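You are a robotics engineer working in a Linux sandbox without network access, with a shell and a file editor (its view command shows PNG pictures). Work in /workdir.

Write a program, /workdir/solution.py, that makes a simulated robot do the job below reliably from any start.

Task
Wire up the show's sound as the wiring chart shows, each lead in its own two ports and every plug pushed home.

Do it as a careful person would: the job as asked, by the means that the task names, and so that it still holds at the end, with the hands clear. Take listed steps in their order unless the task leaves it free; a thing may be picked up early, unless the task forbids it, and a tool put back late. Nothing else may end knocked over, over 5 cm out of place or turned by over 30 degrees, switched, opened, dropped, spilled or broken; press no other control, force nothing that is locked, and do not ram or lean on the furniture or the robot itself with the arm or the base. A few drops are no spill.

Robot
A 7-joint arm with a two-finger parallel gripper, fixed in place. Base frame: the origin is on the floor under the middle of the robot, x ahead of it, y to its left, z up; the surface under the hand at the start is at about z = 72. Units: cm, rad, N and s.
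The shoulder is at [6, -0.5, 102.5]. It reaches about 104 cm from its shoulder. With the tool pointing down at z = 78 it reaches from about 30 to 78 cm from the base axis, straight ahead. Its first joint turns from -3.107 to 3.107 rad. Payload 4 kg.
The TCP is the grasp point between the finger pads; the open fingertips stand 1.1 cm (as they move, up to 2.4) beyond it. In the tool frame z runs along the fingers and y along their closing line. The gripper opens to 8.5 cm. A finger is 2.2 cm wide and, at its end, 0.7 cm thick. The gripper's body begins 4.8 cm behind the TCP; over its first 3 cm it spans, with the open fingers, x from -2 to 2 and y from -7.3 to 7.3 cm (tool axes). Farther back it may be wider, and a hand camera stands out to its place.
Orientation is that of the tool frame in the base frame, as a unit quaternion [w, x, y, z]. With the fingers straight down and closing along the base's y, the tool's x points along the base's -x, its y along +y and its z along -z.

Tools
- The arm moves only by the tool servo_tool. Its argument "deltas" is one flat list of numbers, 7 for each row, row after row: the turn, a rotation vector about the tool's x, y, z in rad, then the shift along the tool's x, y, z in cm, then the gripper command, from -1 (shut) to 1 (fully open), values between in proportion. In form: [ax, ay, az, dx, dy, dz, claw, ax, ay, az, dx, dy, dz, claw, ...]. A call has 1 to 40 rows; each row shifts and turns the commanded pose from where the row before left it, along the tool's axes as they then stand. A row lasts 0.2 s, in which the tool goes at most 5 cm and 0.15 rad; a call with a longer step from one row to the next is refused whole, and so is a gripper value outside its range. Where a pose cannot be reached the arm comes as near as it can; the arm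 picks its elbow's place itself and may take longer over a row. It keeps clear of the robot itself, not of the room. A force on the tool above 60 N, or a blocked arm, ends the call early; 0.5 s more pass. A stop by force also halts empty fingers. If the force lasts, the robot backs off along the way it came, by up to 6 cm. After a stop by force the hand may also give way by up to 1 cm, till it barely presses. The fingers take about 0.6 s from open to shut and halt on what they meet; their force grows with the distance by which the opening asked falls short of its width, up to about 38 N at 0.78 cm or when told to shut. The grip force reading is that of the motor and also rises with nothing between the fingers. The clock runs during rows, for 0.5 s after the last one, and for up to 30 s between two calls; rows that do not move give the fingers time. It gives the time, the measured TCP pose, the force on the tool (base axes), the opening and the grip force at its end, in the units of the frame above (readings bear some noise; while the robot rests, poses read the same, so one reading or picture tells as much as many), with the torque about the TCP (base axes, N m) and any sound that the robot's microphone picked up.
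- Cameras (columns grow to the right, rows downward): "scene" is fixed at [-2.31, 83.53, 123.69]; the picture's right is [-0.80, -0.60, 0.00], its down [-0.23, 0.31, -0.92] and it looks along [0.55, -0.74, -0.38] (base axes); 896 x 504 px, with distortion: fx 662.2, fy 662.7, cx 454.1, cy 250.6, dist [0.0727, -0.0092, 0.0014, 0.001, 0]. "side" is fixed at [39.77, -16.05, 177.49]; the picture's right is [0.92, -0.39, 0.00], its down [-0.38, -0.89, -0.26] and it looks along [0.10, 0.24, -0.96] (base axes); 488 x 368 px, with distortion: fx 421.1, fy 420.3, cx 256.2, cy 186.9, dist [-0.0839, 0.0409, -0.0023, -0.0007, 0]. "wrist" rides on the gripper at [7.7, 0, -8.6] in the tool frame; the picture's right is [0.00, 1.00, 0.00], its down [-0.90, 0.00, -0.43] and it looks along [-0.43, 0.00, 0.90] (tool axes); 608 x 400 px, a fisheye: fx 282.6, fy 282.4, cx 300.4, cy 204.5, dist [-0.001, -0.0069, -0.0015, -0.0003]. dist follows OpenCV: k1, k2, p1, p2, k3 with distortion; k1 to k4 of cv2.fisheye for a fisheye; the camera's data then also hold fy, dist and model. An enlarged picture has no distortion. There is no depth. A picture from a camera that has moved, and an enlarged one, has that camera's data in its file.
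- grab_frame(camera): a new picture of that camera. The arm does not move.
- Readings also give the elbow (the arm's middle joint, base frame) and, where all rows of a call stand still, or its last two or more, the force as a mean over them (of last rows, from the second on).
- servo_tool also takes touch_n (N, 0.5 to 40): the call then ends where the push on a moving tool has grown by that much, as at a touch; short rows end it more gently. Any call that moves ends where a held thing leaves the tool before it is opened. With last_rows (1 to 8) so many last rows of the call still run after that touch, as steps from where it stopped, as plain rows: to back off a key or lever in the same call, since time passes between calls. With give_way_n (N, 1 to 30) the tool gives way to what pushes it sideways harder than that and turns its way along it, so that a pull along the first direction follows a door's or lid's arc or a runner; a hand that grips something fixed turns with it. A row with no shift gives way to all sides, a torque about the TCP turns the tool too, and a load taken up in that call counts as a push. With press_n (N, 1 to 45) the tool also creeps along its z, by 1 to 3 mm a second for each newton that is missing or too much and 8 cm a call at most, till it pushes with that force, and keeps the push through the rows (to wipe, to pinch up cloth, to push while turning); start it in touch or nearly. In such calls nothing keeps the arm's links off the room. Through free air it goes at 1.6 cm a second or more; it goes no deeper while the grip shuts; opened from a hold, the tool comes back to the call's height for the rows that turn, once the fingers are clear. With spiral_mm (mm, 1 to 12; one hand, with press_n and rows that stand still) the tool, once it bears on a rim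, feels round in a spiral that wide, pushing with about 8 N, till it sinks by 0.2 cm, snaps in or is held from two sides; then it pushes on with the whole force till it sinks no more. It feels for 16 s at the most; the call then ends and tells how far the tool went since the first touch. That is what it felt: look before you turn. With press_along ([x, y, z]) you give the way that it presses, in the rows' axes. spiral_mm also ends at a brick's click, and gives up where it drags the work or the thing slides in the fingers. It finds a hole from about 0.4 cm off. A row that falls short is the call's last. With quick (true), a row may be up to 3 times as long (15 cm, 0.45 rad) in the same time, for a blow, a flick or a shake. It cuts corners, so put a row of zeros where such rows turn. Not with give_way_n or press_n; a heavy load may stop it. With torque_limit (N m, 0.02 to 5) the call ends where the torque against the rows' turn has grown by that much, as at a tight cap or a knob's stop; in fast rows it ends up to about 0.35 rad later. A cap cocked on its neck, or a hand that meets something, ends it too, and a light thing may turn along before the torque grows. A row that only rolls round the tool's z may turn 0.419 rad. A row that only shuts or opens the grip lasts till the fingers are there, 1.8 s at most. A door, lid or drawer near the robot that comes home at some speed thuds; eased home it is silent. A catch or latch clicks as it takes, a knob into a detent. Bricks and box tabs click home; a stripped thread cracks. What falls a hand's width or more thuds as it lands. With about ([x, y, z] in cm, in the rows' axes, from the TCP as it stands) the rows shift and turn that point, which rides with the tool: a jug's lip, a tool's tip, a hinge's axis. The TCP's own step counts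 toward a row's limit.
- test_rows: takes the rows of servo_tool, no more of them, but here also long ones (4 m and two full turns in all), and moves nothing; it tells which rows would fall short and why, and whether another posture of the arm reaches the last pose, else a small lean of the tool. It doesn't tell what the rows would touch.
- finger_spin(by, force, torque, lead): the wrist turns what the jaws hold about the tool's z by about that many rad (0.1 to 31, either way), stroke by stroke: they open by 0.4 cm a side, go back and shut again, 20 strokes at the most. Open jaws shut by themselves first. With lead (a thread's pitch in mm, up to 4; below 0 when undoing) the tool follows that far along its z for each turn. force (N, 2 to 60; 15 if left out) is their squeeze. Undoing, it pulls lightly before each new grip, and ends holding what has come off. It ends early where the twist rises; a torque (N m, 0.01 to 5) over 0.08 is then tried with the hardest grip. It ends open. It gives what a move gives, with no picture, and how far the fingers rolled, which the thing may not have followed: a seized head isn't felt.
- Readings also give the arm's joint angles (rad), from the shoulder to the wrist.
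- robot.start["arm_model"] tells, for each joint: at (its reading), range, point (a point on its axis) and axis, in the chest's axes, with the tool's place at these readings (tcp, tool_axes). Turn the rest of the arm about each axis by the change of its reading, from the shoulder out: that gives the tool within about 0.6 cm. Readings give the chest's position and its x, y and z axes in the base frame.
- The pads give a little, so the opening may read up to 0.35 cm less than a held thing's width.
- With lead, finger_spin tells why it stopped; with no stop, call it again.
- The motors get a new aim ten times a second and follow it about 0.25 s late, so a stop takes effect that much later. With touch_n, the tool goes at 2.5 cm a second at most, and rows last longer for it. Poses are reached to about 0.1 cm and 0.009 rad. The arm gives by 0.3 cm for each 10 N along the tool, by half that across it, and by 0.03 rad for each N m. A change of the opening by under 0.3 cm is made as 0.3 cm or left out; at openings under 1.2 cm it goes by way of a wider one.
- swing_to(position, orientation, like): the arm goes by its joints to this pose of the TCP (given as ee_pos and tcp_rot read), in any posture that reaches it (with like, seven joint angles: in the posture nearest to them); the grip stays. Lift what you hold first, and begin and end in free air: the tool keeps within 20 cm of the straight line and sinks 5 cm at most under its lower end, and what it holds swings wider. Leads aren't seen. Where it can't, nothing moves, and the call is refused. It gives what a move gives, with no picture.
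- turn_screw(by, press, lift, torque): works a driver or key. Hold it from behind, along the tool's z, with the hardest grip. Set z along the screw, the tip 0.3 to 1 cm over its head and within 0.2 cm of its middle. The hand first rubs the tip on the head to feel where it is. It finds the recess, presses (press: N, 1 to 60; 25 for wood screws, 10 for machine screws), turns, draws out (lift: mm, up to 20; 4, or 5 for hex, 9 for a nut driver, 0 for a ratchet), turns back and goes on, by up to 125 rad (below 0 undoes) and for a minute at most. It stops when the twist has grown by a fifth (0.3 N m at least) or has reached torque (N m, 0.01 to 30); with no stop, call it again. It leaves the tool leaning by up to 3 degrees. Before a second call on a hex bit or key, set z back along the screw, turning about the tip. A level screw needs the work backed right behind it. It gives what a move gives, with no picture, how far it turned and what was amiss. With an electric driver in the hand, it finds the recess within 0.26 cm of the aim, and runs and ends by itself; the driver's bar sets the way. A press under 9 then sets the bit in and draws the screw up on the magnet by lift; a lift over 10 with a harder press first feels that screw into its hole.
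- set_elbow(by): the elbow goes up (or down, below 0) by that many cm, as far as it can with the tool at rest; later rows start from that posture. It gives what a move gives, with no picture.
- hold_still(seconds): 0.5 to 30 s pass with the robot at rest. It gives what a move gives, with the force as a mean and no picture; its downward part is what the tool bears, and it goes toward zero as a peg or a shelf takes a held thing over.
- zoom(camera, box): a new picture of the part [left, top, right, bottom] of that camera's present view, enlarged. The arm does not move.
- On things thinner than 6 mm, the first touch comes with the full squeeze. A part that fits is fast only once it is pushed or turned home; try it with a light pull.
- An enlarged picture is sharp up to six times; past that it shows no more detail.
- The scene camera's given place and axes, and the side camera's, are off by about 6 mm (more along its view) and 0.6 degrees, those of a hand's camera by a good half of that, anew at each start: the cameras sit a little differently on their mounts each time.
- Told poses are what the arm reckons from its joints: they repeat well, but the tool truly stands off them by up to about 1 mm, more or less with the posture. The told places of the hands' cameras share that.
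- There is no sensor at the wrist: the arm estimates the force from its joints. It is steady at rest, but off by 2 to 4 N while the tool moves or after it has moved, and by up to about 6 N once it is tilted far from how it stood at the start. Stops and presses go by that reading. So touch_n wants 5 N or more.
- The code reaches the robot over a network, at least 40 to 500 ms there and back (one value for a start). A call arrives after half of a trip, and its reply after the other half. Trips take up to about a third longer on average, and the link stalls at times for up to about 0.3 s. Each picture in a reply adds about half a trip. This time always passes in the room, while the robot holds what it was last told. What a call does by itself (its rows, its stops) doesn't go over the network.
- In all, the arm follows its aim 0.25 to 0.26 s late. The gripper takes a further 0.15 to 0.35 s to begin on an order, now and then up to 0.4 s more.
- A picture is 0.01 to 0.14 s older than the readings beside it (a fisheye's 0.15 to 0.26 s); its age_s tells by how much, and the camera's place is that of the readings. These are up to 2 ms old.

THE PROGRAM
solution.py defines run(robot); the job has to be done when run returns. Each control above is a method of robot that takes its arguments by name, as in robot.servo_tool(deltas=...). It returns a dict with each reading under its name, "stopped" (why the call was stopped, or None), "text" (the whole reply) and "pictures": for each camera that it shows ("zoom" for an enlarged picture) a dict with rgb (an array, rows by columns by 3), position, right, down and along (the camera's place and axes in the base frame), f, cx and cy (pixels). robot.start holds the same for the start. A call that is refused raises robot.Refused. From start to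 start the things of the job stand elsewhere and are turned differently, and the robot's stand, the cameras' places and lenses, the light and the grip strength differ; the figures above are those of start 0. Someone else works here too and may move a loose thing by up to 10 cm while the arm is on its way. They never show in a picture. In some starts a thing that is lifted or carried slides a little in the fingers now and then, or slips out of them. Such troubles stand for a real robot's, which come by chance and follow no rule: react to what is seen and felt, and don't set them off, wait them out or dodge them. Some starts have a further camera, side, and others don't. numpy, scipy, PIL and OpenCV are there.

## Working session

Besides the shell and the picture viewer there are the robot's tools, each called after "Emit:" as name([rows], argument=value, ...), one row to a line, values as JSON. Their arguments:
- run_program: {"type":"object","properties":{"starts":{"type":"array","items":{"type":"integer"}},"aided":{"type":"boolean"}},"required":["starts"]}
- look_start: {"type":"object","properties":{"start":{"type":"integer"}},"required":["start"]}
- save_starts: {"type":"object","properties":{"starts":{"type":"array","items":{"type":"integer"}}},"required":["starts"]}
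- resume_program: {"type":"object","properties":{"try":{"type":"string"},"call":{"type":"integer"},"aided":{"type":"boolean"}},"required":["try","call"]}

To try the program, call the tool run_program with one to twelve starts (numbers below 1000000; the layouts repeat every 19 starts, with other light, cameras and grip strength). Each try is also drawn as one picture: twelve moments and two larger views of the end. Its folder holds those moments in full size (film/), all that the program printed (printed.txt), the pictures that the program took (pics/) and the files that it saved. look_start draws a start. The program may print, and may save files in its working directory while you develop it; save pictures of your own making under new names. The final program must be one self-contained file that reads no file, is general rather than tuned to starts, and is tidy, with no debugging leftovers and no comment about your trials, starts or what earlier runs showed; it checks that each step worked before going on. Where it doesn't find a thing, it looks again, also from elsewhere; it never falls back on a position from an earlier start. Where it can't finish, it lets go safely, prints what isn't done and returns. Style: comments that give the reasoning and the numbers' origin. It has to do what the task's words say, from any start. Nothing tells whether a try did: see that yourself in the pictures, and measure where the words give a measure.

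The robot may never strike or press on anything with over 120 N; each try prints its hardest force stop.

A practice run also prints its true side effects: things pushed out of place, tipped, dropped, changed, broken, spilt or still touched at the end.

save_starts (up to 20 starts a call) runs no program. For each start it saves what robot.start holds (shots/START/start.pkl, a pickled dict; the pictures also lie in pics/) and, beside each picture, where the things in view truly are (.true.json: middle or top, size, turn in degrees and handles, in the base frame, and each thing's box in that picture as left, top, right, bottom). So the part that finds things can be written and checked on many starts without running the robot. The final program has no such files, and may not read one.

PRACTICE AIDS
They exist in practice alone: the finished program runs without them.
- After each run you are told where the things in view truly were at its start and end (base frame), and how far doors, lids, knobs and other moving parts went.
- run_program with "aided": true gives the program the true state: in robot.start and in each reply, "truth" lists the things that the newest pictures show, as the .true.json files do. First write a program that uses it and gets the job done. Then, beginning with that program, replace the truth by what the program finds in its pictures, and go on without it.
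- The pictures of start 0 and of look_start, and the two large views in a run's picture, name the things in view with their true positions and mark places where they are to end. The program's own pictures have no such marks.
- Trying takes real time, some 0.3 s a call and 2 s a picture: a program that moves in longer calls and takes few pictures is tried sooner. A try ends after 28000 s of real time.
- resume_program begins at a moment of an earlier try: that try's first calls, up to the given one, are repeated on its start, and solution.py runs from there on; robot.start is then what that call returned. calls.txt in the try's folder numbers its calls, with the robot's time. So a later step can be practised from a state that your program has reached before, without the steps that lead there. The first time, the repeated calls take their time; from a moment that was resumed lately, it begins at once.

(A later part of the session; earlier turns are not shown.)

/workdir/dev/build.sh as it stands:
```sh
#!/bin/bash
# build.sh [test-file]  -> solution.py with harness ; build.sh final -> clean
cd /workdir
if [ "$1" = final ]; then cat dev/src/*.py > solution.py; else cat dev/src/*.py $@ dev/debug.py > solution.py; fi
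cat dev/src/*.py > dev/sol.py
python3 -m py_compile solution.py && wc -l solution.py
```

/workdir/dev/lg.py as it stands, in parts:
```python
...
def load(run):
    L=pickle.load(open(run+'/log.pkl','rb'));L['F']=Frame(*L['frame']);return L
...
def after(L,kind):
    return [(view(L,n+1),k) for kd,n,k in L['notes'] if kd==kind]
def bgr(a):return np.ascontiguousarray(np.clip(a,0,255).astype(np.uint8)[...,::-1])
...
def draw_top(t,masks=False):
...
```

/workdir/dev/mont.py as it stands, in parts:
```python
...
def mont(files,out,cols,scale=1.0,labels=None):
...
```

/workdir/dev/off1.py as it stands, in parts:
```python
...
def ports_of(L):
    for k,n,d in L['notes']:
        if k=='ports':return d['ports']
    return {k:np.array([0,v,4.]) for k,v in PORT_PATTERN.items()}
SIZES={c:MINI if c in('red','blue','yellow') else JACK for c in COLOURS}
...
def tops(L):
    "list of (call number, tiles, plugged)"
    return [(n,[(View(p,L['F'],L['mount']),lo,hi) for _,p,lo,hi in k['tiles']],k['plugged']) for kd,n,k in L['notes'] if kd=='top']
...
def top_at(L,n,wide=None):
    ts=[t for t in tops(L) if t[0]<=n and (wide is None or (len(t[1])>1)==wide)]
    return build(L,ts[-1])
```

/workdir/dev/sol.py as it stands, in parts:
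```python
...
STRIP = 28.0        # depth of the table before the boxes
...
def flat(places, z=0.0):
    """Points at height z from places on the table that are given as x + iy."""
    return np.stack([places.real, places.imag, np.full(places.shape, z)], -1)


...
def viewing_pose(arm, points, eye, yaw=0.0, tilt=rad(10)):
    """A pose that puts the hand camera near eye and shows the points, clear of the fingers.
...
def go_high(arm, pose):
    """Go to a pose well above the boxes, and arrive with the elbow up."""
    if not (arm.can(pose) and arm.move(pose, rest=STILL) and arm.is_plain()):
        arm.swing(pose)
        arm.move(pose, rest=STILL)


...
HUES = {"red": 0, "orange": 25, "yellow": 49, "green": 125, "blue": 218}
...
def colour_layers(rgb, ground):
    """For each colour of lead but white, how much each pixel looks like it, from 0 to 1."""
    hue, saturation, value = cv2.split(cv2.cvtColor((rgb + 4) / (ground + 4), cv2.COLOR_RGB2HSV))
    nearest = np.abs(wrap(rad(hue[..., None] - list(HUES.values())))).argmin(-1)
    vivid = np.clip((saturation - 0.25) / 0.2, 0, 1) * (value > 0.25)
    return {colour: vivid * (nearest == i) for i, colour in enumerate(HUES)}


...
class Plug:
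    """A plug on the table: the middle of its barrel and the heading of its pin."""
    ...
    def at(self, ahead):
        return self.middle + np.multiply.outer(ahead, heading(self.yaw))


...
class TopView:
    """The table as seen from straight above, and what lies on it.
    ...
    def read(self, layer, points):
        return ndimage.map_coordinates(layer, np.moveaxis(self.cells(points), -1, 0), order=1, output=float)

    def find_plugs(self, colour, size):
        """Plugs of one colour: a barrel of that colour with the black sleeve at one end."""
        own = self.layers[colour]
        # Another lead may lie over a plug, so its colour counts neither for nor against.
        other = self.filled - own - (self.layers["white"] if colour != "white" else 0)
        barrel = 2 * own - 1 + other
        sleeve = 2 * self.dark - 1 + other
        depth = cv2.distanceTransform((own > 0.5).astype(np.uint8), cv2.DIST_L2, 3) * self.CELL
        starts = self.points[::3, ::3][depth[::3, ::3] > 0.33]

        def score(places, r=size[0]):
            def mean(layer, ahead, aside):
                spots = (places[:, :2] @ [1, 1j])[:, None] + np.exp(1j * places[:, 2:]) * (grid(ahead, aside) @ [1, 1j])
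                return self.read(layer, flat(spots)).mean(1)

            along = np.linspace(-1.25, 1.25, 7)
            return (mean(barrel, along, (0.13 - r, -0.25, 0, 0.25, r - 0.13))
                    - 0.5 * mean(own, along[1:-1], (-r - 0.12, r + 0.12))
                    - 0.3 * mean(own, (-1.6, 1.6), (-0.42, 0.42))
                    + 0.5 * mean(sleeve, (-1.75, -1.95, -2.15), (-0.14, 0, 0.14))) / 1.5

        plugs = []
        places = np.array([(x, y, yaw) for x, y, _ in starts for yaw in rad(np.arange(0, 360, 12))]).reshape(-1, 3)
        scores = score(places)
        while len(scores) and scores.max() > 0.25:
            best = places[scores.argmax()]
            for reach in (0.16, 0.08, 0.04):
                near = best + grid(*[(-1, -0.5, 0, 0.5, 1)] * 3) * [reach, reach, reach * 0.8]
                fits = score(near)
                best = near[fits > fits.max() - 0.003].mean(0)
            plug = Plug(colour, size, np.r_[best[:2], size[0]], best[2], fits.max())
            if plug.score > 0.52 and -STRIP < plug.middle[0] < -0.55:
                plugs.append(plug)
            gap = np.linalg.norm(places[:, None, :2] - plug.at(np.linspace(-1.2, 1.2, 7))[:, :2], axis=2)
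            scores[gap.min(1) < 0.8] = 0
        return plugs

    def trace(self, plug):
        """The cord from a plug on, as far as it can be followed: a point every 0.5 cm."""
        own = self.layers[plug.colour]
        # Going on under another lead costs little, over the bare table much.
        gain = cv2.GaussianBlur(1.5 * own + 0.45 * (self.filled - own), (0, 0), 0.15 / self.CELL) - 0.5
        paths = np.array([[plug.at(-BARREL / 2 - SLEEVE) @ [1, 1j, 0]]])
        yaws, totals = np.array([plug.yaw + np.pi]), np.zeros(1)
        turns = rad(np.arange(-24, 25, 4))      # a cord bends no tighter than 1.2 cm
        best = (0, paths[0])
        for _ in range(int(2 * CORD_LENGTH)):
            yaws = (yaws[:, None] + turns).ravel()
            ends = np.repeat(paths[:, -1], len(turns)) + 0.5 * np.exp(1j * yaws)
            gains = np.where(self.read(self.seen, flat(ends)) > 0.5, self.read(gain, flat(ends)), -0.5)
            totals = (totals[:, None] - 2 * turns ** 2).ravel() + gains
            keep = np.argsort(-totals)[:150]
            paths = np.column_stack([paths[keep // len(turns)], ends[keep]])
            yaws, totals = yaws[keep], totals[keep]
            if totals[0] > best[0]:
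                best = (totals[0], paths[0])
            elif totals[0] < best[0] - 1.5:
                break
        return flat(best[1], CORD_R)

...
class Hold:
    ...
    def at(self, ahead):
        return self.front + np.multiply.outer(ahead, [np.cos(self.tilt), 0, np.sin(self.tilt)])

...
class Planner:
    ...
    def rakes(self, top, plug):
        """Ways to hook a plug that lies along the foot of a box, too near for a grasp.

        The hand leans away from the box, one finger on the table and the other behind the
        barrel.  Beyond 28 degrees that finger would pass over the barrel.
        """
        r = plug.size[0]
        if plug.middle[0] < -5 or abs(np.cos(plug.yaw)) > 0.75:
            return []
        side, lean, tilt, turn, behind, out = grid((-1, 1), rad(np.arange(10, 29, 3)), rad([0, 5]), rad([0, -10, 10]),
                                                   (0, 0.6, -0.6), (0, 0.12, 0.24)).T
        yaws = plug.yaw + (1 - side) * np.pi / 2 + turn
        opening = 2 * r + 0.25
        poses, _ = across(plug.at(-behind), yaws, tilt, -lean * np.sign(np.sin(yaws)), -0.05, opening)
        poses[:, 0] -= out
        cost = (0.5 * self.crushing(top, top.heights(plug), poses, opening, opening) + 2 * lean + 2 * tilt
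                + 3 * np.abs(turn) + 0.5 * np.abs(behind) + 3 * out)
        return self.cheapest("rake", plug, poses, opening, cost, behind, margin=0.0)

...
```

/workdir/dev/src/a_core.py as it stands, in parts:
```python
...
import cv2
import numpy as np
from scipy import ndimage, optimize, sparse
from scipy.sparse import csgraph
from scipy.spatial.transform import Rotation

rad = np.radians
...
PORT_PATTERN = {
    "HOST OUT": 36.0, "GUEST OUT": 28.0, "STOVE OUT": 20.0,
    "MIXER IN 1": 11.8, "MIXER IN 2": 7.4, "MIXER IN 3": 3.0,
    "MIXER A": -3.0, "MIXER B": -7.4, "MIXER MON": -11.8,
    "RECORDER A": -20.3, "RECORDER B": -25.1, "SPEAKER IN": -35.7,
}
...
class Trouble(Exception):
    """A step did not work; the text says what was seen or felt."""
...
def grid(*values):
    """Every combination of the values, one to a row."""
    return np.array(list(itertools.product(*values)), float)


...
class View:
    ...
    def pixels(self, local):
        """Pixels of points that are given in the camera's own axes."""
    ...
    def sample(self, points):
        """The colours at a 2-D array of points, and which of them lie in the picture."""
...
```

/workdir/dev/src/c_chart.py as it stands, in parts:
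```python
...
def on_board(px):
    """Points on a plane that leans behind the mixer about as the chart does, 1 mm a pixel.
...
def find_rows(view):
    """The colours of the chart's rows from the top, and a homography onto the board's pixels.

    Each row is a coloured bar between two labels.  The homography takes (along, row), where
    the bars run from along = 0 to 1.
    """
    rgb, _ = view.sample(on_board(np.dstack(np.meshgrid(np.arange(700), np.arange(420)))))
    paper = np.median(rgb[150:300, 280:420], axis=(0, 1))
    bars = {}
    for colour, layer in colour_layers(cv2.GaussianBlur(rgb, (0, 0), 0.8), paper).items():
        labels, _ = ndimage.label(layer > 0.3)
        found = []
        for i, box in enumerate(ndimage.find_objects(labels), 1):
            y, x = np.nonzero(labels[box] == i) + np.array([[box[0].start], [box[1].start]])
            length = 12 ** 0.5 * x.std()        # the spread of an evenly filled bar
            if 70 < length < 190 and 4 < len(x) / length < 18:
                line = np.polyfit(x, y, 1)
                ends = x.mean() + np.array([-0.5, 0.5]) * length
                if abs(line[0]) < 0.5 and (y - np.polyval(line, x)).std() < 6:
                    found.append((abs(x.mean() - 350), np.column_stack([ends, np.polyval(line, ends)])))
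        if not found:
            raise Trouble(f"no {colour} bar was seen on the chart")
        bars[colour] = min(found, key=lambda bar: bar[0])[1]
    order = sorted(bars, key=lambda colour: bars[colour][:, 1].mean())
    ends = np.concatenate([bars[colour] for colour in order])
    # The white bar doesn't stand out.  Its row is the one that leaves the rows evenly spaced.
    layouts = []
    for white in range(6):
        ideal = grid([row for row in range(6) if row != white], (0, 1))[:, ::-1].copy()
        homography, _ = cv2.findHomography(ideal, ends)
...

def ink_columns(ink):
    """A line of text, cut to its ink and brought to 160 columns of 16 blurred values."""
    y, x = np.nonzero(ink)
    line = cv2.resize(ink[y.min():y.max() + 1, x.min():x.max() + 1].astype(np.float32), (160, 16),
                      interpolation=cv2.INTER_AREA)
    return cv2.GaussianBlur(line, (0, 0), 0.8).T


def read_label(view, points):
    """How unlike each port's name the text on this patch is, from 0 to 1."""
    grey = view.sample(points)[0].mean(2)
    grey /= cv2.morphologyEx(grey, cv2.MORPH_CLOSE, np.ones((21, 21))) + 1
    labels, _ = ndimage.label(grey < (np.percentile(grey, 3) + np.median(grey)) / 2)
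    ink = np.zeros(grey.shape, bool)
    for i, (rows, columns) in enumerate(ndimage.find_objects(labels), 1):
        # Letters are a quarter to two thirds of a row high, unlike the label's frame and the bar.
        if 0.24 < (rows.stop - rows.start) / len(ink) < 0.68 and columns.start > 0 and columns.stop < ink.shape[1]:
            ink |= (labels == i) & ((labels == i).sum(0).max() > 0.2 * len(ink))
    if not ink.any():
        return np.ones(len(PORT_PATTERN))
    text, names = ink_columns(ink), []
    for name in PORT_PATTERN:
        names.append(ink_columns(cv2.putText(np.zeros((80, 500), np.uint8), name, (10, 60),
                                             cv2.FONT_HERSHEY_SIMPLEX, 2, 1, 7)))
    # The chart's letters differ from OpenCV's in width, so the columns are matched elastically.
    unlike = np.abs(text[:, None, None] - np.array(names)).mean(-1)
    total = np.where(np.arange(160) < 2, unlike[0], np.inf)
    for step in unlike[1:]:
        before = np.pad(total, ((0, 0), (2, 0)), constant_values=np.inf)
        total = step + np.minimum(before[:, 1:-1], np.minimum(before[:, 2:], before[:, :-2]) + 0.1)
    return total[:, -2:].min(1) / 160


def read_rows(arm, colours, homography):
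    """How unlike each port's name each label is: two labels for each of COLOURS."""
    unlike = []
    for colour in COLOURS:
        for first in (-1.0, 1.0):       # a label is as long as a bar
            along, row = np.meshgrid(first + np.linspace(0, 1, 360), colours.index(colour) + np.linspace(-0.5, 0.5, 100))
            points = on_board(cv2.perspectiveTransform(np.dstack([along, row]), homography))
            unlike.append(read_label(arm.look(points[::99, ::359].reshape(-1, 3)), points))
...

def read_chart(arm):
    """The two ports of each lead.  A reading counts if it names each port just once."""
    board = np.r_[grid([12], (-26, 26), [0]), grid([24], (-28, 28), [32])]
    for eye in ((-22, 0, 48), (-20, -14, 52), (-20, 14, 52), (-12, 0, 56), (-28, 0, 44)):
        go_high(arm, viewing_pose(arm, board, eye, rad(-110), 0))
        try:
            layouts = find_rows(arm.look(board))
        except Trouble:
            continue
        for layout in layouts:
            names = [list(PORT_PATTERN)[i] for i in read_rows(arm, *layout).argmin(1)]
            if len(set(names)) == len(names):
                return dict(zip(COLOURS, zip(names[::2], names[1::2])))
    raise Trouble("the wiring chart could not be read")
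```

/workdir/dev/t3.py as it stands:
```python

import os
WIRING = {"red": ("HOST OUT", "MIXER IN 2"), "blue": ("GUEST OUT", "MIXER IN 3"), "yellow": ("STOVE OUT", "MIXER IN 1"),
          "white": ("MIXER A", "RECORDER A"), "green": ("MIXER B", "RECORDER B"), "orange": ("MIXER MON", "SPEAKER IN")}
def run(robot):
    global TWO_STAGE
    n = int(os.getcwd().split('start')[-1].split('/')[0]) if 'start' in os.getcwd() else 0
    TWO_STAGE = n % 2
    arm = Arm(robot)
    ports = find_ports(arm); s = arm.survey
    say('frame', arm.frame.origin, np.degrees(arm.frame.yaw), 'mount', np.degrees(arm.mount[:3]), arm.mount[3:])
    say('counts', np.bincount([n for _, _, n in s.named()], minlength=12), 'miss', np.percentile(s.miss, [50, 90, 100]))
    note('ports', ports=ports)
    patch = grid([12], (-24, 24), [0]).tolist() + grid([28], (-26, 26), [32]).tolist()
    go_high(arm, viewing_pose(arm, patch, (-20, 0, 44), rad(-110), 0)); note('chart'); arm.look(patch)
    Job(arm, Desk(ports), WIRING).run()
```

View /workdir/dev/m2.png

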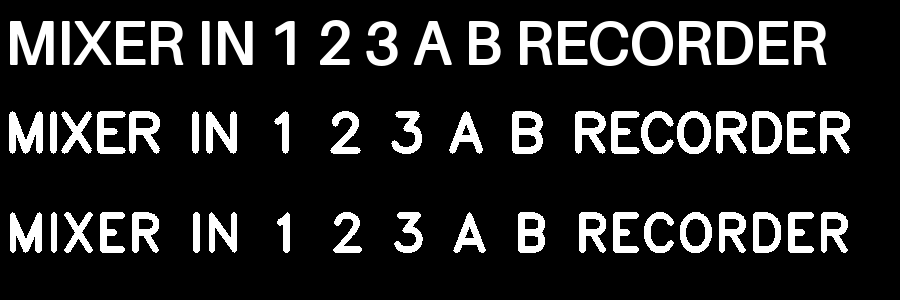

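```bash
cd /workdir; python3 - <<'E'
p='/workdir/dev/src/c_chart.py';s=open(p).read()
a=s.index('def ink_columns');b=s.index('def read_chart')
s=s[:a]+'''def ink_columns(ink):
    """A line of text, cut to its ink and brought to 160 columns of 16 blurred values."""
    y, x = np.nonzero(ink > 0.5)
    line = cv2.resize(ink[y.min():y.max() + 1, x.min():x.max() + 1].astype(np.float32), (160, 16),
                      interpolation=cv2.INTER_AREA)
    return cv2.GaussianBlur(line, (0, 0), 0.8).T


def lettered(name):
    """A port's name in bold letters like the chart's, as ink_columns gives it."""
    image = Image.new("L", (500, 80))
    pen, font = ImageDraw.Draw(image), ImageFont.load_default(60)
    pen.text((5, 70), name.replace(" ", "  "), 255, font, anchor="ls", stroke_width=1)
    if name.endswith("1"):      # on the chart it has a foot
        right = image.getbbox()[2]
        pen.rectangle((right - 18, 65, right + 9, 70), 255)
    return ink_columns(np.array(image) / 255)


def read_label(grey):
    """The port's name that is most like the text in this picture of a label, or None."""
    paper = cv2.morphologyEx(grey, cv2.MORPH_CLOSE, np.ones((21, 21))) + 1
    ink = 1 - grey / paper
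    ink = np.clip(2 * ink / np.percentile(ink, 95) - 0.6, 0, 1)
    labels, _ = ndimage.label(ink > 0.3)
    ink[np.isin(labels, labels[[0, -1]]) | (labels == 0)] = 0       # the label's frame
    if (ink > 0.5).sum() < 100:
        return None
    # The letters differ in width from ours, so the columns are matched elastically.
    unlike = ((ink_columns(ink)[:, None, None] - [lettered(name) for name in PORT_PATTERN]) ** 2).mean(-1)
    total = np.where(np.arange(160) < 2, unlike[0], np.inf)
    for step in unlike[1:]:
        before = np.pad(total, ((0, 0), (2, 0)), constant_values=np.inf)
        total = step + np.minimum(before[:, 1:-1], np.minimum(before[:, 2:], before[:, :-2]) + 0.05)
    global U;U=total[:, -2:].min(1) / 160
    return list(PORT_PATTERN)[total[:, -2:].min(1).argmin()]


def read_row(arm, row, homography):
    """The names to the left and right of a bar, each read in an enlarged picture of its own."""
    names = []
    for middle in (-0.445, 1.445):      # the labels' measures, in bar lengths and rows
        spots = np.meshgrid(middle + np.linspace(-0.43, 0.43, 310), row + np.linspace(-0.47, 0.15, 62))
        points = on_board(cv2.perspectiveTransform(np.dstack(spots), homography))
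        view = arm.look(points[::61, ::309].reshape(-1, 3))
        names.append(read_label(view.sample(points)[0].mean(2)))
    return tuple(names)


'''+'''def read_chart(arm):
    """The two ports of each lead.  A reading counts if it names every port."""
    board = np.r_[grid([12], (-28, 22), [0]), grid([24], (-32, 24), [32])]
    for eye in ((-22, -4, 48), (-20, -18, 52), (-20, 12, 52), (-12, -4, 56), (-28, -4, 44)):
        go_high(arm, viewing_pose(arm, board, eye, rad(-110), 0))
        for colours, homography in find_rows(arm.look(board)):
            wiring = {colour: read_row(arm, row, homography) for row, colour in enumerate(colours)}
            if set(itertools.chain(*wiring.values())) == set(PORT_PATTERN):
                return wiring
    raise Trouble("the wiring chart could not be read")
'''
s=s.replace('''            raise Trouble(f"no {colour} bar was seen on the chart")''','''            return []''')
s=s.replace('''"""The colours of the chart's rows from the top, and a homography onto the board's pixels.

    Each row is a coloured bar between two labels.  The homography takes (along, row), where
    the bars run from along = 0 to 1.''','''"""Ways to see the chart: its rows' colours from the top, and a homography.

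    Each row is a coloured bar between two labels.  The homography takes (along, row), where
    the bars run from along = 0 to 1, to the pixels of on_board.''')
open(p,'w').write(s)
p='/workdir/dev/src/a_core.py';s=open(p).read()
s=s.replace('import numpy as np\n','import numpy as np\nfrom PIL import Image, ImageDraw, ImageFont\n').replace('from scipy import ndimage, optimize, sparse\nfrom scipy.sparse import csgraph\n','from scipy import ndimage, optimize\n')
open(p,'w').write(s)
E
dev/build.sh dev/t3.py
cat > dev/ch1.py <<'E'
from off1 import *
class A:
    def look(s,p):return s.v
rl=sol.read_label;M=[]
def spy(g):
    r=rl(g);u=np.sort(sol.U);M.append((u[0],u[1]-u[0]));return r
sol.read_label=spy
for s in (0,1,2,3,9,11):
    L=load('runs/014_start%d'%s)
    a=A();a.v,k=after(L,'chart')[0]
    for c,h in find_rows(a.v):
        M.clear();print(s,[read_row(a,r,h) for r in range(6)]);print((1000*np.array(M).T).astype(int))
E
python3 dev/ch1.py
```

```text
1428 solution.py
0 [('HOST OUT', 'MIXER IN 2'), ('GUEST OUT', 'MIXER IN 3'), ('STOVE OUT', 'MIXER IN 1'), ('MIXER A', 'RECORDER A'), ('MIXER B', 'RECORDER B'), ('MIXER MON', 'SPEAKER IN')]
[[10 15 11 15 12 15 15 16 13 15 18 18]
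 [44  5 51  7 57  8 26 14 32 16 59 88]]
1 [('HOST OUT', 'MIXER IN 2'), ('GUEST OUT', 'MIXER IN 3'), ('STOVE OUT', 'MIXER IN 3'), ('MIXER A', 'RECORDER A'), ('MIXER B', 'RECORDER B'), ('MIXER MON', 'SPEAKER IN')]
[[ 10  14   9  12  19  72  14 132  12  35  15  24]
 [ 46   6  51   7  60   3  26   7  31  10  58  87]]
2 [('HOST OUT', 'MIXER IN 2'), ('GUEST OUT', 'MIXER IN 3'), ('STOVE OUT', 'MIXER IN 1'), ('MIXER A', 'RECORDER A'), ('MIXER B', 'RECORDER B'), ('MIXER MON', 'SPEAKER IN')]
[[10 14 10 14 11 14 15 19 14 14 18 13]
 [45  5 51  6 58  9 25 14 31 17 61 91]]
3 [('HOST OUT', 'MIXER IN 2'), ('GUEST OUT', 'MIXER IN 3'), ('STOVE OUT', 'MIXER IN 1'), ('MIXER A', 'RECORDER A'), ('MIXER B', 'RECORDER B'), ('MIXER MON', 'SPEAKER IN')]
[[11 47 16 49 16 59 18 85 17 94 31 87]
 [46  7 49  7 54  8 26 10 31  1 50 41]]
9 [('HOST OUT', 'MIXER IN 2'), ('GUEST OUT', 'MIXER IN 3'), ('STOVE OUT', 'MIXER IN 1'), ('MIXER A', 'RECORDER A'), ('MIXER B', 'RECORDER B'), ('MIXER MON', 'SPEAKER IN')]
[[13 16 16 15 20 15 18 16 19 20 27 19]
 [45  3 48  9 53  9 27 14 31 12 56 87]]
11 [('HOST OUT', 'MIXER IN 2'), ('GUEST OUT', 'MIXER IN 3'), ('STOVE OUT', 'MIXER IN 1'), ('MIXER A', 'RECORDER A'), ('MIXER B', 'RECORDER B'), ('MIXER MON', 'SPEAKER IN')]
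[[11 13 10 11 10 12 85 17 76 19 59 25]
 [45  5 50  9 60 10 23 14 25 13 52 88]]
```

```bash
cd /workdir; sed -i 's/if plug.score > 0.52 and/if plug.score > 0.25 and/' dev/sol.py; cat > dev/sc1.py <<'E'
from off1 import *
W={"red": ("HOST OUT", "MIXER IN 2"), "blue": ("GUEST OUT", "MIXER IN 3"), "yellow": ("STOVE OUT", "MIXER IN 1"),
          "white": ("MIXER A", "RECORDER A"), "green": ("MIXER B", "RECORDER B"), "orange": ("MIXER MON", "SPEAKER IN")}
for s in sys.argv[1:]:
    L=load('runs/014_start'+s)
    for t in tops(L):
        ports=ports_of(L);sizes={c:z for c,z in SIZES.items() if any(n not in t[2] for n in W[c])}
        top=TopView(t[1],sizes,[ports[n] for n in t[2]]);out=[]
        for c in sizes:
            n=sum(m not in t[2] for m in W[c]);ps=sorted([p for p in top.plugs if p.colour==c],key=lambda p:-p.score)
            for i,p in enumerate(ps):
                if i>=n or p.score<0.6:out.append('%s%s(%.0f,%.0f)%.2f'%('+' if i>=n else '',c[0],*p.middle[:2],p.score))
            if len(ps)<n and len(t[1])>1:out.append('MISS '+c[0])
        if out:print(s,t[0],'w' if len(t[1])>1 else 'c',' '.join(out),flush=True)
E
(python3 dev/sc1.py 0 1 2 > /tmp/a.txt & python3 dev/sc1.py 3 9 11 > /tmp/b.txt; wait); cat /tmp/a.txt /tmp/b.txt | cut -c1-100 | awk '{printf "%s%s", $0, (NR%2?"  ||  ":"\n")}'
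```

```text
0 45 c o(-11,-8)0.47  ||  0 307 w MISS y
0 338 w MISS y  ||  0 355 w MISS y
0 373 w MISS y  ||  0 390 w MISS y
0 408 w MISS y  ||  0 426 w MISS y
0 448 w MISS y  ||  0 481 w MISS y
0 568 w y(-17,22)0.41 +y(-17,21)0.39  ||  0 604 w y(-17,21)0.41
0 635 w y(-17,21)0.42  ||  0 665 w y(-17,21)0.42
1 208 w g(-12,-25)0.51  ||  1 263 w g(-12,-25)0.52
1 295 w g(-11,-25)0.51  ||  1 429 c r(-20,20)0.59
1 447 w g(-10,-29)0.56  ||  1 477 w g(-10,-29)0.58
2 78 w +y(-1,28)0.34  ||  2 98 w +y(-1,29)0.34
2 132 w +y(-1,28)0.34  ||  3 50 w +r(-15,21)0.49
3 78 w +r(-15,21)0.54  ||  3 110 w +r(-15,21)0.53 +r(-16,29)0.37 +r(-14,23)0.34
3 135 w +r(-15,21)0.53 +r(-14,23)0.37 +y(-17,30)0.39  ||  3 158 w +r(-15,20)0.54 +r(-15,23)0.39 +y(-12,21)0.37
3 161 c +y(-12,21)0.60  ||  3 183 w +y(-4,20)0.56 +y(-14,20)0.50
3 187 c +y(-4,20)0.53  ||  3 208 w +r(-15,21)0.47
3 244 w +r(-15,21)0.52 +r(-15,23)0.40  ||  3 277 w +r(-15,21)0.46
3 310 w +r(-15,21)0.42 w(-24,-17)0.36  ||  3 343 w +r(-4,34)0.70 w(-24,-17)0.34
3 374 w w(-24,-17)0.37  ||  3 386 w w(-24,-17)0.33
3 403 w w(-24,-17)0.35  ||  3 420 w w(-24,-17)0.35
3 437 w w(-24,-17)0.37  ||  3 455 w w(-24,-17)0.36
3 472 w w(-24,-17)0.33  ||  3 504 w w(-24,-17)0.37
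3 535 w w(-24,-17)0.34  ||  3 568 w o(-20,-8)0.48 MISS w
3 571 c w(-11,-3)0.55  ||  3 600 w +o(-23,-10)0.51 MISS w
3 603 c +o(-23,-10)0.43  ||  3 622 w MISS w
3 658 w MISS w  ||  3 686 w MISS w
9 710 c g(-17,-17)0.45  ||  9 739 w MISS g
9 743 c g(-17,-17)0.50  ||  11 74 w +o(-13,-15)0.56 MISS g
11 107 w MISS g  ||  11 131 w +o(-13,-15)0.61 MISS g
11 151 w +o(-13,-15)0.60 MISS g  ||  11 175 w +o(-13,-15)0.58 MISS g
11 198 w +o(-13,-15)0.57 MISS g  ||  11 222 w +o(-13,-15)0.59 +y(-4,19)0.44 MISS g
11 245 w +y(-4,19)0.47  ||  11 269 w +o(-13,-15)0.58 +y(-4,19)0.47
11 302 w +o(-14,-15)0.56 +y(-4,19)0.44  ||  11 336 w +y(-4,19)0.47
11 369 w +y(-4,19)0.47  ||  11 372 c b(-11,13)0.44
11 402 w +y(-4,19)0.47  ||  11 433 w +y(-4,19)0.43
11 468 w +y(-4,19)0.45  ||  11 500 w +y(-4,19)0.44
11 504 c +o(-13,-15)0.61  ||  11 523 w +y(-4,19)0.44 MISS g
11 554 w +y(-4,19)0.44 +g(-12,-24)0.36  ||  11 587 w +y(-4,19)0.43 +g(-12,-24)0.37
11 614 w +y(-4,19)0.45 +g(-12,-24)0.36  ||  11 646 w +y(-4,19)0.44
11 675 w +y(-4,19)0.44 +g(-12,-24)0.34  ||  11 709 w +y(-4,19)0.39 g(-10,-21)0.50 MISS g
11 741 w +y(-4,19)0.43 g(-10,-21)0.45 MISS g  ||  
```

```bash
cd /workdir; cat > dev/pick.py <<'E'
from off1 import *
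# pick.py RUNPREFIX cols  start:call:x:y[:c] ... : crops round a place
ims=[];Ls={}
for a in sys.argv[3:]:
    q=a.split(':');L=Ls.get(q[0]) or Ls.setdefault(q[0],load('runs/%s_start%s'%(sys.argv[1],q[0])))
    t=top_at(L,int(q[1]),len(q)<5);im=draw_top(t);u,v=t.px(np.array([float(q[2]),float(q[3]),0]))
    im=cv2.copyMakeBorder(im,130,130,130,130,cv2.BORDER_CONSTANT)[v:v+260,u:u+260]
    ims.append(cv2.resize(bgr(255*(im[...,::-1]/255.)**.75),None,fx=1.4,fy=1.4))
mont(ims,'dev/m1.png',int(sys.argv[2]),1.0,sys.argv[3:])
E
python3 dev/pick.py 014 5 0:307:-4:22 0:338:-13:-6 0:341:-13:-6:c 0:568:-17:21 1:208:-12:-25 3:78:-15:21 3:183:-8:20 3:343:-4:34 3:374:-24:-17 3:600:-23:-10 9:739:-17:-17 11:74:-4:-8 11:131:-13:-15 11:523:-12:-22 11:709:-10:-21
```

```text
(no output)
```

View /workdir/dev/m1.png

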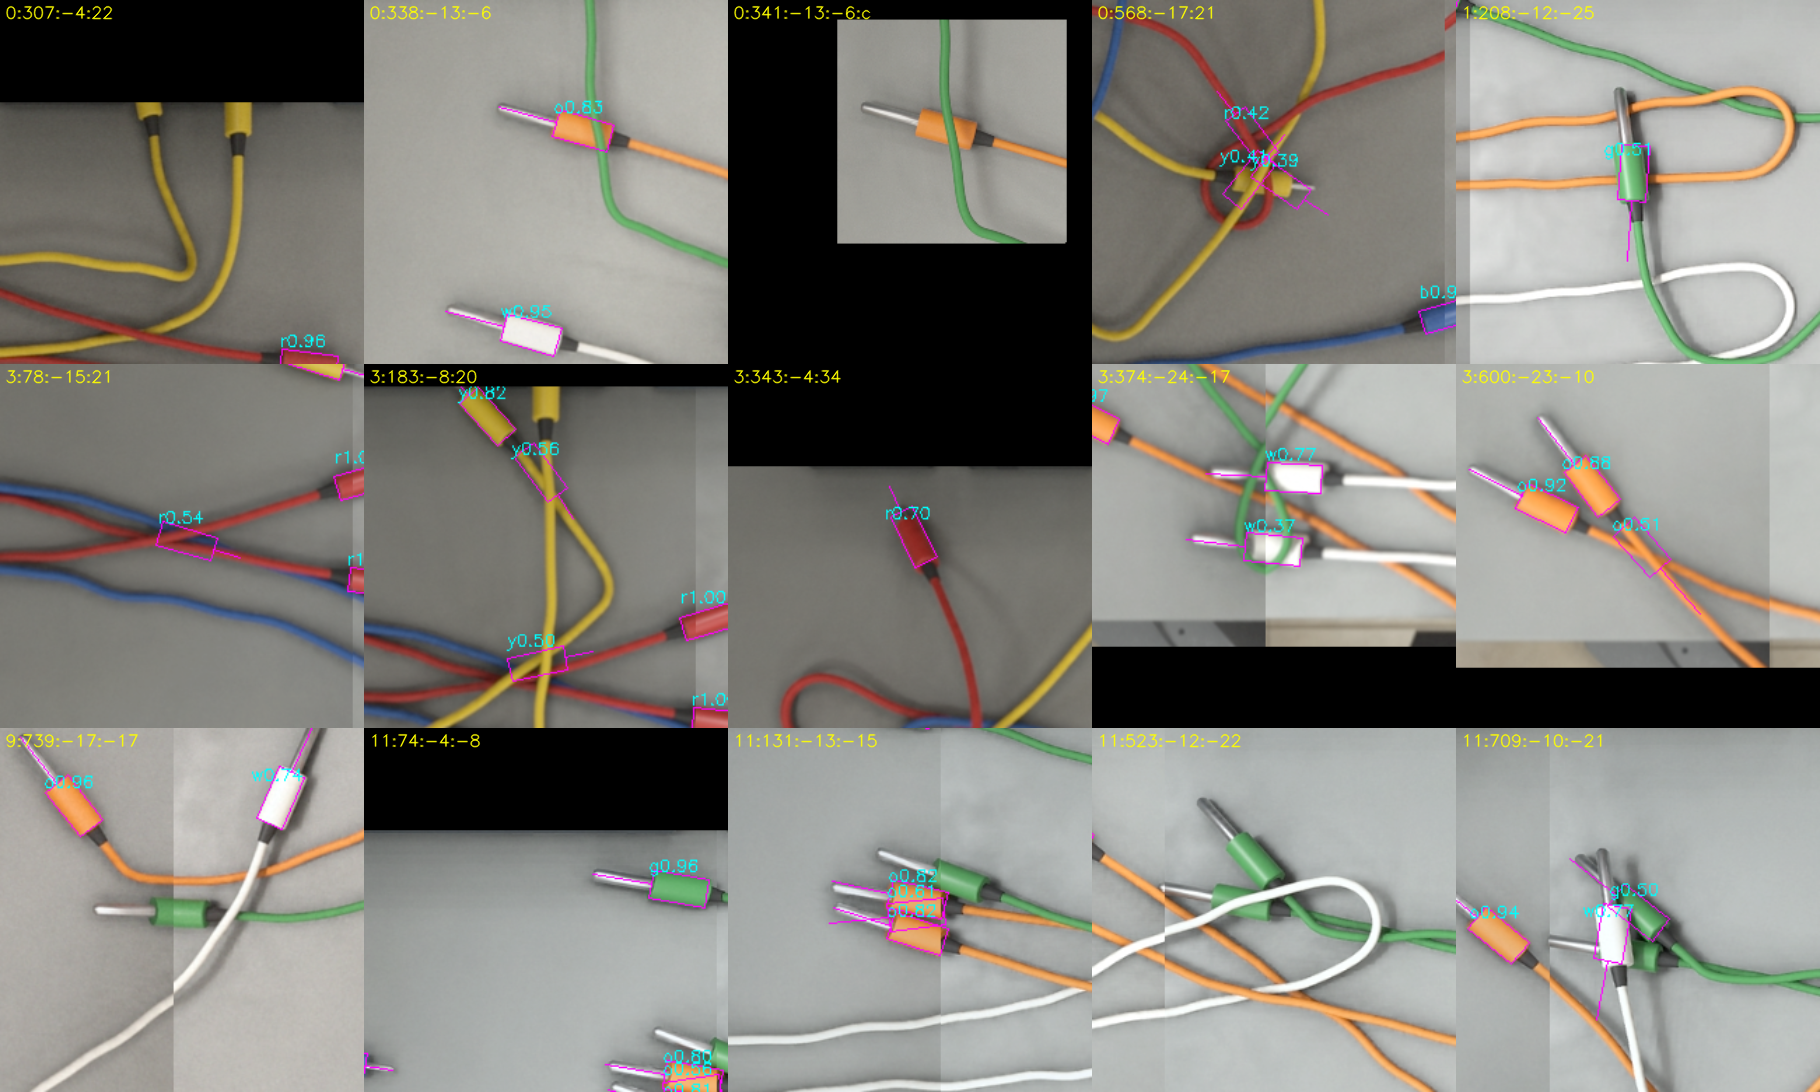

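View /workdir/dev/m1.png

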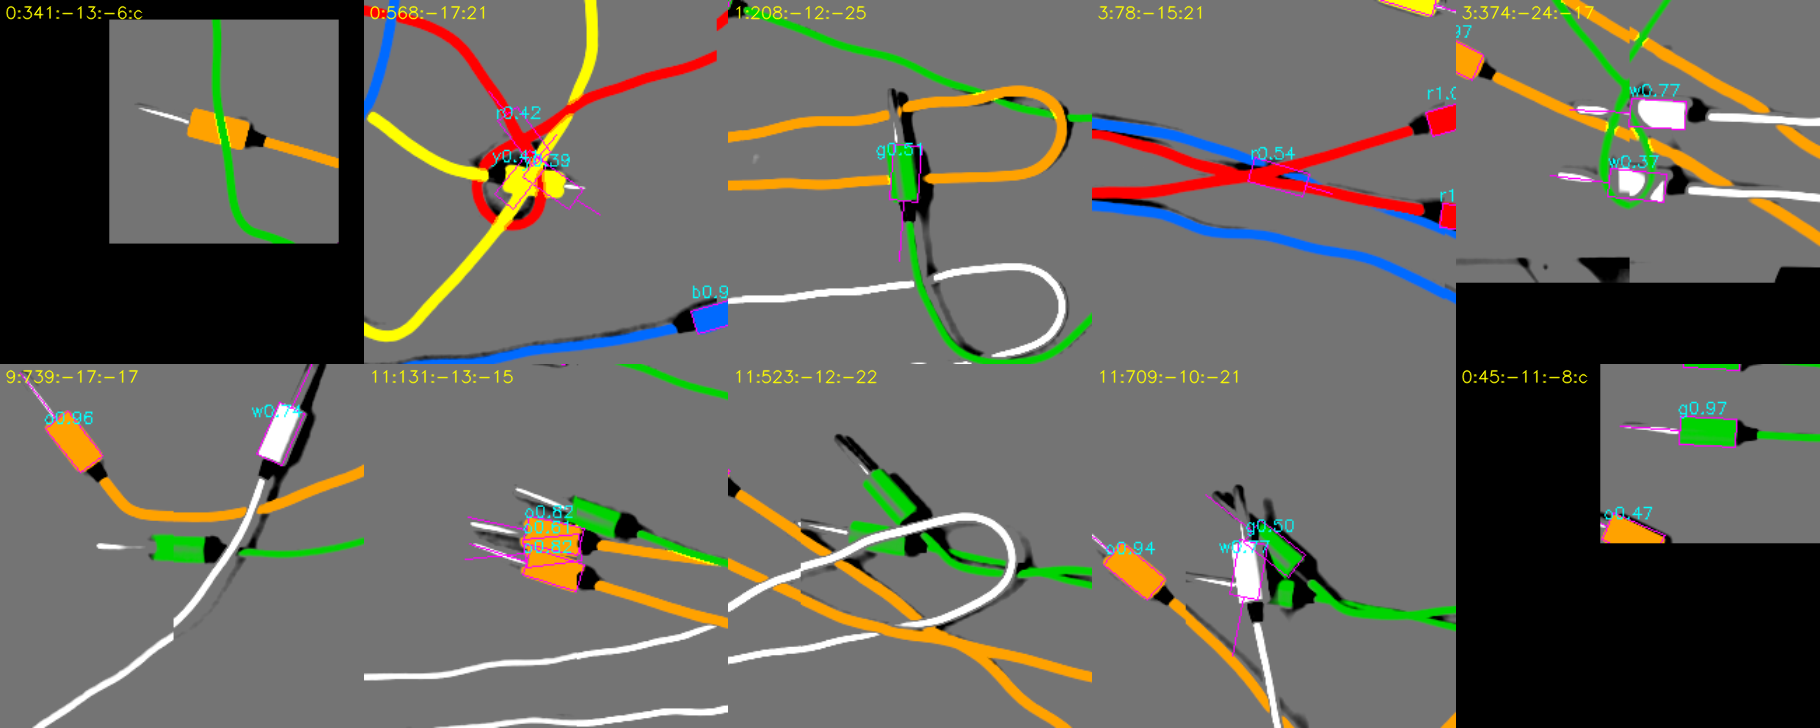

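```bash
cd /workdir; python3 - <<'E'
import sys;sys.path.insert(0,'dev')
from off1 import *
L=load('runs/014_start0');t=top_at(L,341,False)
own=t.layers['orange'];print(t.low,own.shape,own.max(),t.points[own>0.5].mean(0))
depth=cv2.distanceTransform((own>0.5).astype(np.uint8),cv2.DIST_L2,3)*t.CELL;print(depth.max(),(depth[::3,::3]>0.33).sum())
st=t.points[::3,::3][depth[::3,::3]>0.33];print(st[:,:2].round(1).tolist())
t2=top_at(L,338,True);print([(p.colour,p.middle) for p in t2.plugs if p.colour=='orange'])
E
```

```text
[-16.00625737 -13.76584671] (160, 164) 1.0 [-10.72320005  -9.2125983    0.6       ]
0.6685 21
[[-11.0, -8.7], [-10.8, -8.7], [-10.5, -8.9], [-10.5, -8.7], [-10.5, -7.3], [-10.5, -7.0], [-10.3, -8.9], [-10.3, -8.7], [-10.3, -7.3], [-10.3, -7.0], [-10.3, -6.8], [-10.3, -6.6], [-10.1, -8.5], [-10.1, -7.3], [-10.1, -7.0], [-10.1, -6.8], [-9.9, -7.3], [-9.9, -7.0], [-9.9, -6.8], [-9.7, -7.0], [-9.7, -6.8]]
[('orange', array([-10.37      ,  -7.83666667,   0.7       ]))]
```

```bash
cd /workdir; python3 - <<'E'
p='/workdir/dev/src/d_leads.py';s=open(p).read()
a=s.index('    def find_plugs');b=s.index('    def trace')
s=s[:a]+'''    def find_plugs(self, colour, size):
        """Plugs of one colour, the clearest first: a barrel, the black sleeve, then the cord."""
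        own = self.layers[colour]
        # Another lead may lie over a plug, so its colour doesn't count against one.
        other = self.filled - own - (self.layers["white"] if colour != "white" else 0)
        other = np.maximum(other, 0)
        barrel = 2 * np.maximum(cv2.morphologyEx(own, cv2.MORPH_CLOSE, np.ones((4, 4))), 0.75 * other) - 1
        sleeve = 2 * np.maximum(self.dark, 0.6 * other) - 1
        # Only a barrel, not a cord, fills most of a square of 1 cm.
        square = (round(1 / self.CELL),) * 2
        likely = (cv2.blur(barrel, square) > 0.35) & (cv2.blur(own, square) > 0.25)
        starts = self.points[::3, ::3][likely[::3, ::3]]

        def score(places, r=size[0]):
            def mean(layer, ahead, aside):
                spots = (places[:, :2] @ [1, 1j])[:, None] + np.exp(1j * places[:, 2:]) * (grid(ahead, aside) @ [1, 1j])
                return self.read(layer, flat(spots)).mean(1)

            along, aside = np.linspace(-1.25, 1.25, 7), (0.13 - r, -0.25, 0, 0.25, r - 0.13)
            return (mean(barrel, along, aside) + np.minimum(3 * mean(own, along, aside) - 1, 0)
                    - 0.5 * mean(own, along[1:-1], (-r - 0.12, r + 0.12))
                    - 0.3 * mean(own, (-1.6, 1.6), (-0.42, 0.42))
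                    + 0.6 * mean(sleeve, (-1.75, -1.95, -2.15), (-0.14, 0, 0.14))
                    + 0.25 * mean(barrel, (-2.7, -2.95), [0])) / 1.85

        plugs = []
        places = np.array([(x, y, yaw) for x, y, _ in starts for yaw in rad(np.arange(0, 360, 12))]).reshape(-1, 3)
        scores = score(places)
        while len(scores) and scores.max() > 0.25:
            best = places[scores.argmax()]
            for reach in (0.16, 0.08, 0.04):
                near = best + grid(*[(-1, -0.5, 0, 0.5, 1)] * 3) * [reach, reach, reach * 0.8]
                fits = score(near)
                best = near[fits > fits.max() - 0.003].mean(0)
            plug = Plug(colour, size, np.r_[best[:2], size[0]], best[2], fits.max())
            if plug.score > 0.52 and -STRIP < plug.middle[0] < -0.55:
                plugs.append(plug)
            gap = np.linalg.norm(places[:, None, :2] - plug.at(np.linspace(-1.2, 1.2, 7))[:, :2], axis=2)
            scores[gap.min(1) < 2 * size[0] - 0.3] = 0
        return sorted(plugs, key=lambda plug: -plug.score)

'''+s[b:]
open(p,'w').write(s)
p='/workdir/dev/src/c_chart.py';s=open(p).read()
s=s.replace('''    vivid = np.clip((saturation - 0.25) / 0.2, 0, 1) * (value > 0.25)
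    return {colour: vivid * (nearest == i) for i, colour in enumerate(HUES)}''','''    # The green is a dull one: its saturation is 0.45, that of the others 0.7.
    vivid = np.clip((saturation - np.where(nearest == 3, 0.17, 0.25)) / 0.2, 0, 1) * (value > 0.25)
    return {colour: (vivid * (nearest == i)).astype(np.float32) for i, colour in enumerate(HUES)}''')
open(p,'w').write(s)
E
dev/build.sh dev/t3.py; sed -i 's/if plug.score > 0.52 and/if plug.score > 0.25 and/' dev/sol.py
sed -i 's/if i>=n or p.score<0.6/if (i>=n and p.score>0.4) or (i<n and p.score<0.65)/' dev/sc1.py
(python3 dev/sc1.py 0 1 2 > /tmp/a.txt & python3 dev/sc1.py 3 9 11 > /tmp/b.txt; wait); cat /tmp/a.txt /tmp/b.txt | cut -c1-100 | awk '{printf "%s%s", $0, (NR%3?"  ||  ":"\n")}'
```

```text
1433 solution.py
0 42 w +r(-9,33)0.48 +y(-9,32)0.45 +y(-8,34)0.41  ||  0 45 c o(-10,-8)0.44  ||  0 72 w +r(-9,33)0.47
0 95 w +r(-9,33)0.45 +y(-9,32)0.44 +y(-8,34)0.41  ||  0 120 w +r(-9,33)0.45 +y(-8,34)0.42 +y(-9,32)0.41  ||  0 143 w +r(-9,33)0.48 +y(-8,34)0.42 +y(-9,32)0.42
0 178 w +r(-9,33)0.48 +y(-9,32)0.43 +y(-8,34)0.41  ||  0 208 w +r(-13,25)0.56 +r(-9,34)0.52 +r(-10,31)0.48 +y(-9,34)0.52 +y(-10,32)0.46 +y(-12,26)0.41  ||  0 233 w +r(-13,25)0.53 +r(-9,34)0.51 +r(-11,31)0.47 +r(-12,27)0.44 +y(-10,32)0.46 +y(-12,26)0.43 +y(
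0 259 w +r(-13,25)0.53 +r(-9,34)0.52 +r(-10,31)0.48 +y(-10,32)0.46 +y(-9,34)0.45 +y(-12,26)0.44  ||  0 284 w +r(-9,34)0.55 +r(-13,25)0.53 +r(-10,31)0.48 +y(-9,34)0.50 +y(-12,27)0.46 +y(-10,32)0.43  ||  0 307 w y(-13,30)0.39
0 338 w y(-13,30)0.37  ||  0 355 w y(-13,31)0.35  ||  0 373 w y(-13,31)0.34
0 390 w y(-13,30)0.39  ||  0 408 w y(-13,30)0.39  ||  0 426 w y(-13,30)0.41
0 448 w y(-12,24)0.36  ||  0 481 w +r(-16,34)0.51 y(-17,34)0.54  ||  0 512 w +y(-17,24)0.41
0 568 w +y(-15,21)0.55 +y(-18,23)0.49  ||  0 604 w +y(-15,21)0.50  ||  0 635 w +y(-15,21)0.52 +y(-16,22)0.48
0 665 w +y(-16,22)0.49 +y(-15,21)0.47  ||  1 42 w +r(-12,19)0.47  ||  1 128 w +r(-12,19)0.47
1 152 w +r(-12,19)0.47  ||  1 175 w +r(-12,19)0.47  ||  1 208 w +r(-12,19)0.47
1 426 w +r(-15,24)0.40  ||  1 447 w +r(-18,22)0.53  ||  1 477 w +r(-22,24)0.60
1 480 c +r(-22,24)0.52  ||  2 185 w +r(-10,26)0.48  ||  2 340 w +b(-24,22)0.45
3 50 w +r(-16,15)0.64 +r(-15,21)0.49 +r(-16,30)0.46 +b(-17,11)0.59 +b(-16,30)0.47 +b(-12,30)0.40  ||  3 78 w +r(-16,15)0.65 +r(-15,21)0.52 +r(-16,30)0.45 +b(-17,11)0.59 +b(-16,30)0.43 +b(-12,29)0.41  ||  3 110 w +r(-16,15)0.64 +r(-15,24)0.60 +r(-16,30)0.55 +r(-15,21)0.52 +r(-12,31)0.46 +r(-12,29)0.43 +y
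3 135 w +r(-16,15)0.65 +r(-15,25)0.63 +r(-16,30)0.58 +r(-14,21)0.53 +r(-12,30)0.46 +y(-15,26)0.54 +y  ||  3 158 w +r(-16,15)0.64 +r(-15,20)0.63 +r(-16,30)0.52 +r(-12,30)0.48 +r(-15,24)0.45 +y(-15,24)0.59 +y  ||  3 161 c r(-16,28)0.50 +r(-15,24)0.44 +y(-15,24)0.60 +y(-12,21)0.51 b(-16,28)0.57
3 183 w +r(-16,15)0.63 +r(-15,20)0.61 +r(-12,30)0.47 +r(-16,30)0.46 +y(-4,20)0.65 +y(-14,21)0.54 +b(  ||  3 187 c +y(-4,20)0.63  ||  3 208 w +r(-16,15)0.72 +r(-15,21)0.50 +r(-12,30)0.48 +r(-16,30)0.47 +r(-13,28)0.44 +b(-17,11)0.59 +b
3 211 c r(-12,30)0.37 r(-13,28)0.35 b(-12,30)0.40  ||  3 244 w +r(-14,21)0.53 +r(-16,15)0.51 +r(-16,30)0.50 +r(-12,30)0.47 +b(-17,11)0.58 +b(-16,29)0.52 +b  ||  3 277 w +r(-16,15)0.53 +r(-12,30)0.48 +r(-15,21)0.48 +r(-16,30)0.45 +r(-13,28)0.43 +b(-17,11)0.57 +b
3 310 w +r(-16,15)0.52 +r(-12,30)0.48 +r(-15,21)0.48 +r(-16,30)0.45 +r(-13,28)0.42 +b(-17,11)0.57 +b  ||  3 343 w +r(-16,18)0.81 +r(-4,34)0.79 +b(-17,14)0.67 +b(-16,18)0.61 w(-24,-17)0.55  ||  3 346 c +r(-16,18)0.72 +b(-16,18)0.56
3 374 w w(-24,-17)0.58  ||  3 386 w w(-24,-17)0.57  ||  3 403 w w(-24,-17)0.57
3 420 w w(-24,-17)0.57  ||  3 437 w w(-24,-17)0.59  ||  3 455 w w(-24,-17)0.60 +w(-24,-21)0.48
3 472 w w(-24,-17)0.56  ||  3 504 w w(-24,-17)0.59  ||  3 535 w w(-24,-17)0.57
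3 568 w MISS o MISS w  ||  3 571 c w(-11,-3)0.64  ||  3 600 w +o(-23,-10)0.61 MISS w
3 603 c +o(-22,-9)0.55  ||  3 622 w MISS w  ||  3 658 w MISS w
3 686 w MISS w  ||  9 44 w +y(-5,30)0.40  ||  9 73 w +y(-5,31)0.42 +g(-2,-29)0.47
9 106 w +y(-5,31)0.42  ||  9 135 w +y(-5,31)0.43  ||  9 168 w +r(-5,31)0.41 +y(-5,31)0.44
9 200 w +y(-5,31)0.44  ||  9 228 w +y(-5,31)0.42  ||  9 260 w +r(-6,31)0.48
9 281 w +y(-13,31)0.46  ||  9 386 c +o(-10,-12)0.45  ||  9 442 w +g(-3,-31)0.40
9 588 w +b(-9,29)0.42  ||  9 710 c g(-17,-17)0.41  ||  9 743 c g(-17,-17)0.48
11 74 w +o(-13,-21)0.44 +g(-13,-21)0.57  ||  11 107 w +r(-13,26)0.53 +o(-13,-21)0.44 +y(-13,26)0.55 +y(-15,34)0.43 +g(-13,-21)0.56  ||  11 131 w +r(-13,26)0.52 +o(-13,-21)0.45 +y(-13,26)0.53 +g(-13,-21)0.54
11 151 w +r(-13,26)0.54 +o(-13,-21)0.45 +y(-13,26)0.58 +g(-13,-21)0.55  ||  11 175 w +r(-13,26)0.54 +r(-12,22)0.41 +o(-13,-21)0.45 +y(-13,26)0.57 +g(-13,-21)0.57  ||  11 178 c b(-11,13)0.43
11 198 w +o(-13,-21)0.44 +g(-13,-21)0.56  ||  11 202 c r(-12,23)0.27 b(-10,13)0.43  ||  11 222 w +o(-13,-21)0.44 +y(-4,19)0.55 +y(-14,31)0.47 +g(-13,-21)0.57
11 245 w +y(-4,19)0.54 +y(-14,30)0.42  ||  11 269 w +y(-4,19)0.54 +y(-14,30)0.43  ||  11 302 w +y(-4,19)0.56 +y(-14,30)0.41 +g(-13,-15)0.51
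11 336 w +y(-4,19)0.53 +y(-14,30)0.43 +g(-14,-15)0.48  ||  11 369 w +y(-4,19)0.54 +y(-14,30)0.42  ||  11 372 c b(-11,13)0.42
11 402 w +r(-13,21)0.52 +y(-4,19)0.54  ||  11 406 c +r(-13,21)0.47  ||  11 433 w +y(-4,19)0.54
11 468 w +y(-4,19)0.55 +b(-11,14)0.60 +b(-10,36)0.40  ||  11 500 w +y(-4,19)0.56  ||  11 523 w +y(-4,19)0.56 g(-12,-24)0.59 g(-9,-21)0.58 +w(-12,-21)0.61
11 554 w +o(-15,-35)0.46 +y(-4,19)0.56 +g(-12,-24)0.59  ||  11 587 w +o(-14,-35)0.55 +y(-4,19)0.55 +g(-12,-24)0.58  ||  11 614 w +o(-14,-35)0.55 +y(-4,19)0.54 +g(-12,-24)0.58
11 646 w +y(-4,19)0.56 +g(-12,-24)0.60  ||  11 675 w +y(-4,19)0.55 +g(-12,-24)0.59  ||  11 709 w +y(-4,19)0.55 g(-13,-24)0.52
11 741 w +y(-4,19)0.54 g(-10,-21)0.64 g(-13,-24)0.50 +g(-12,-20)0.40  ||  
```

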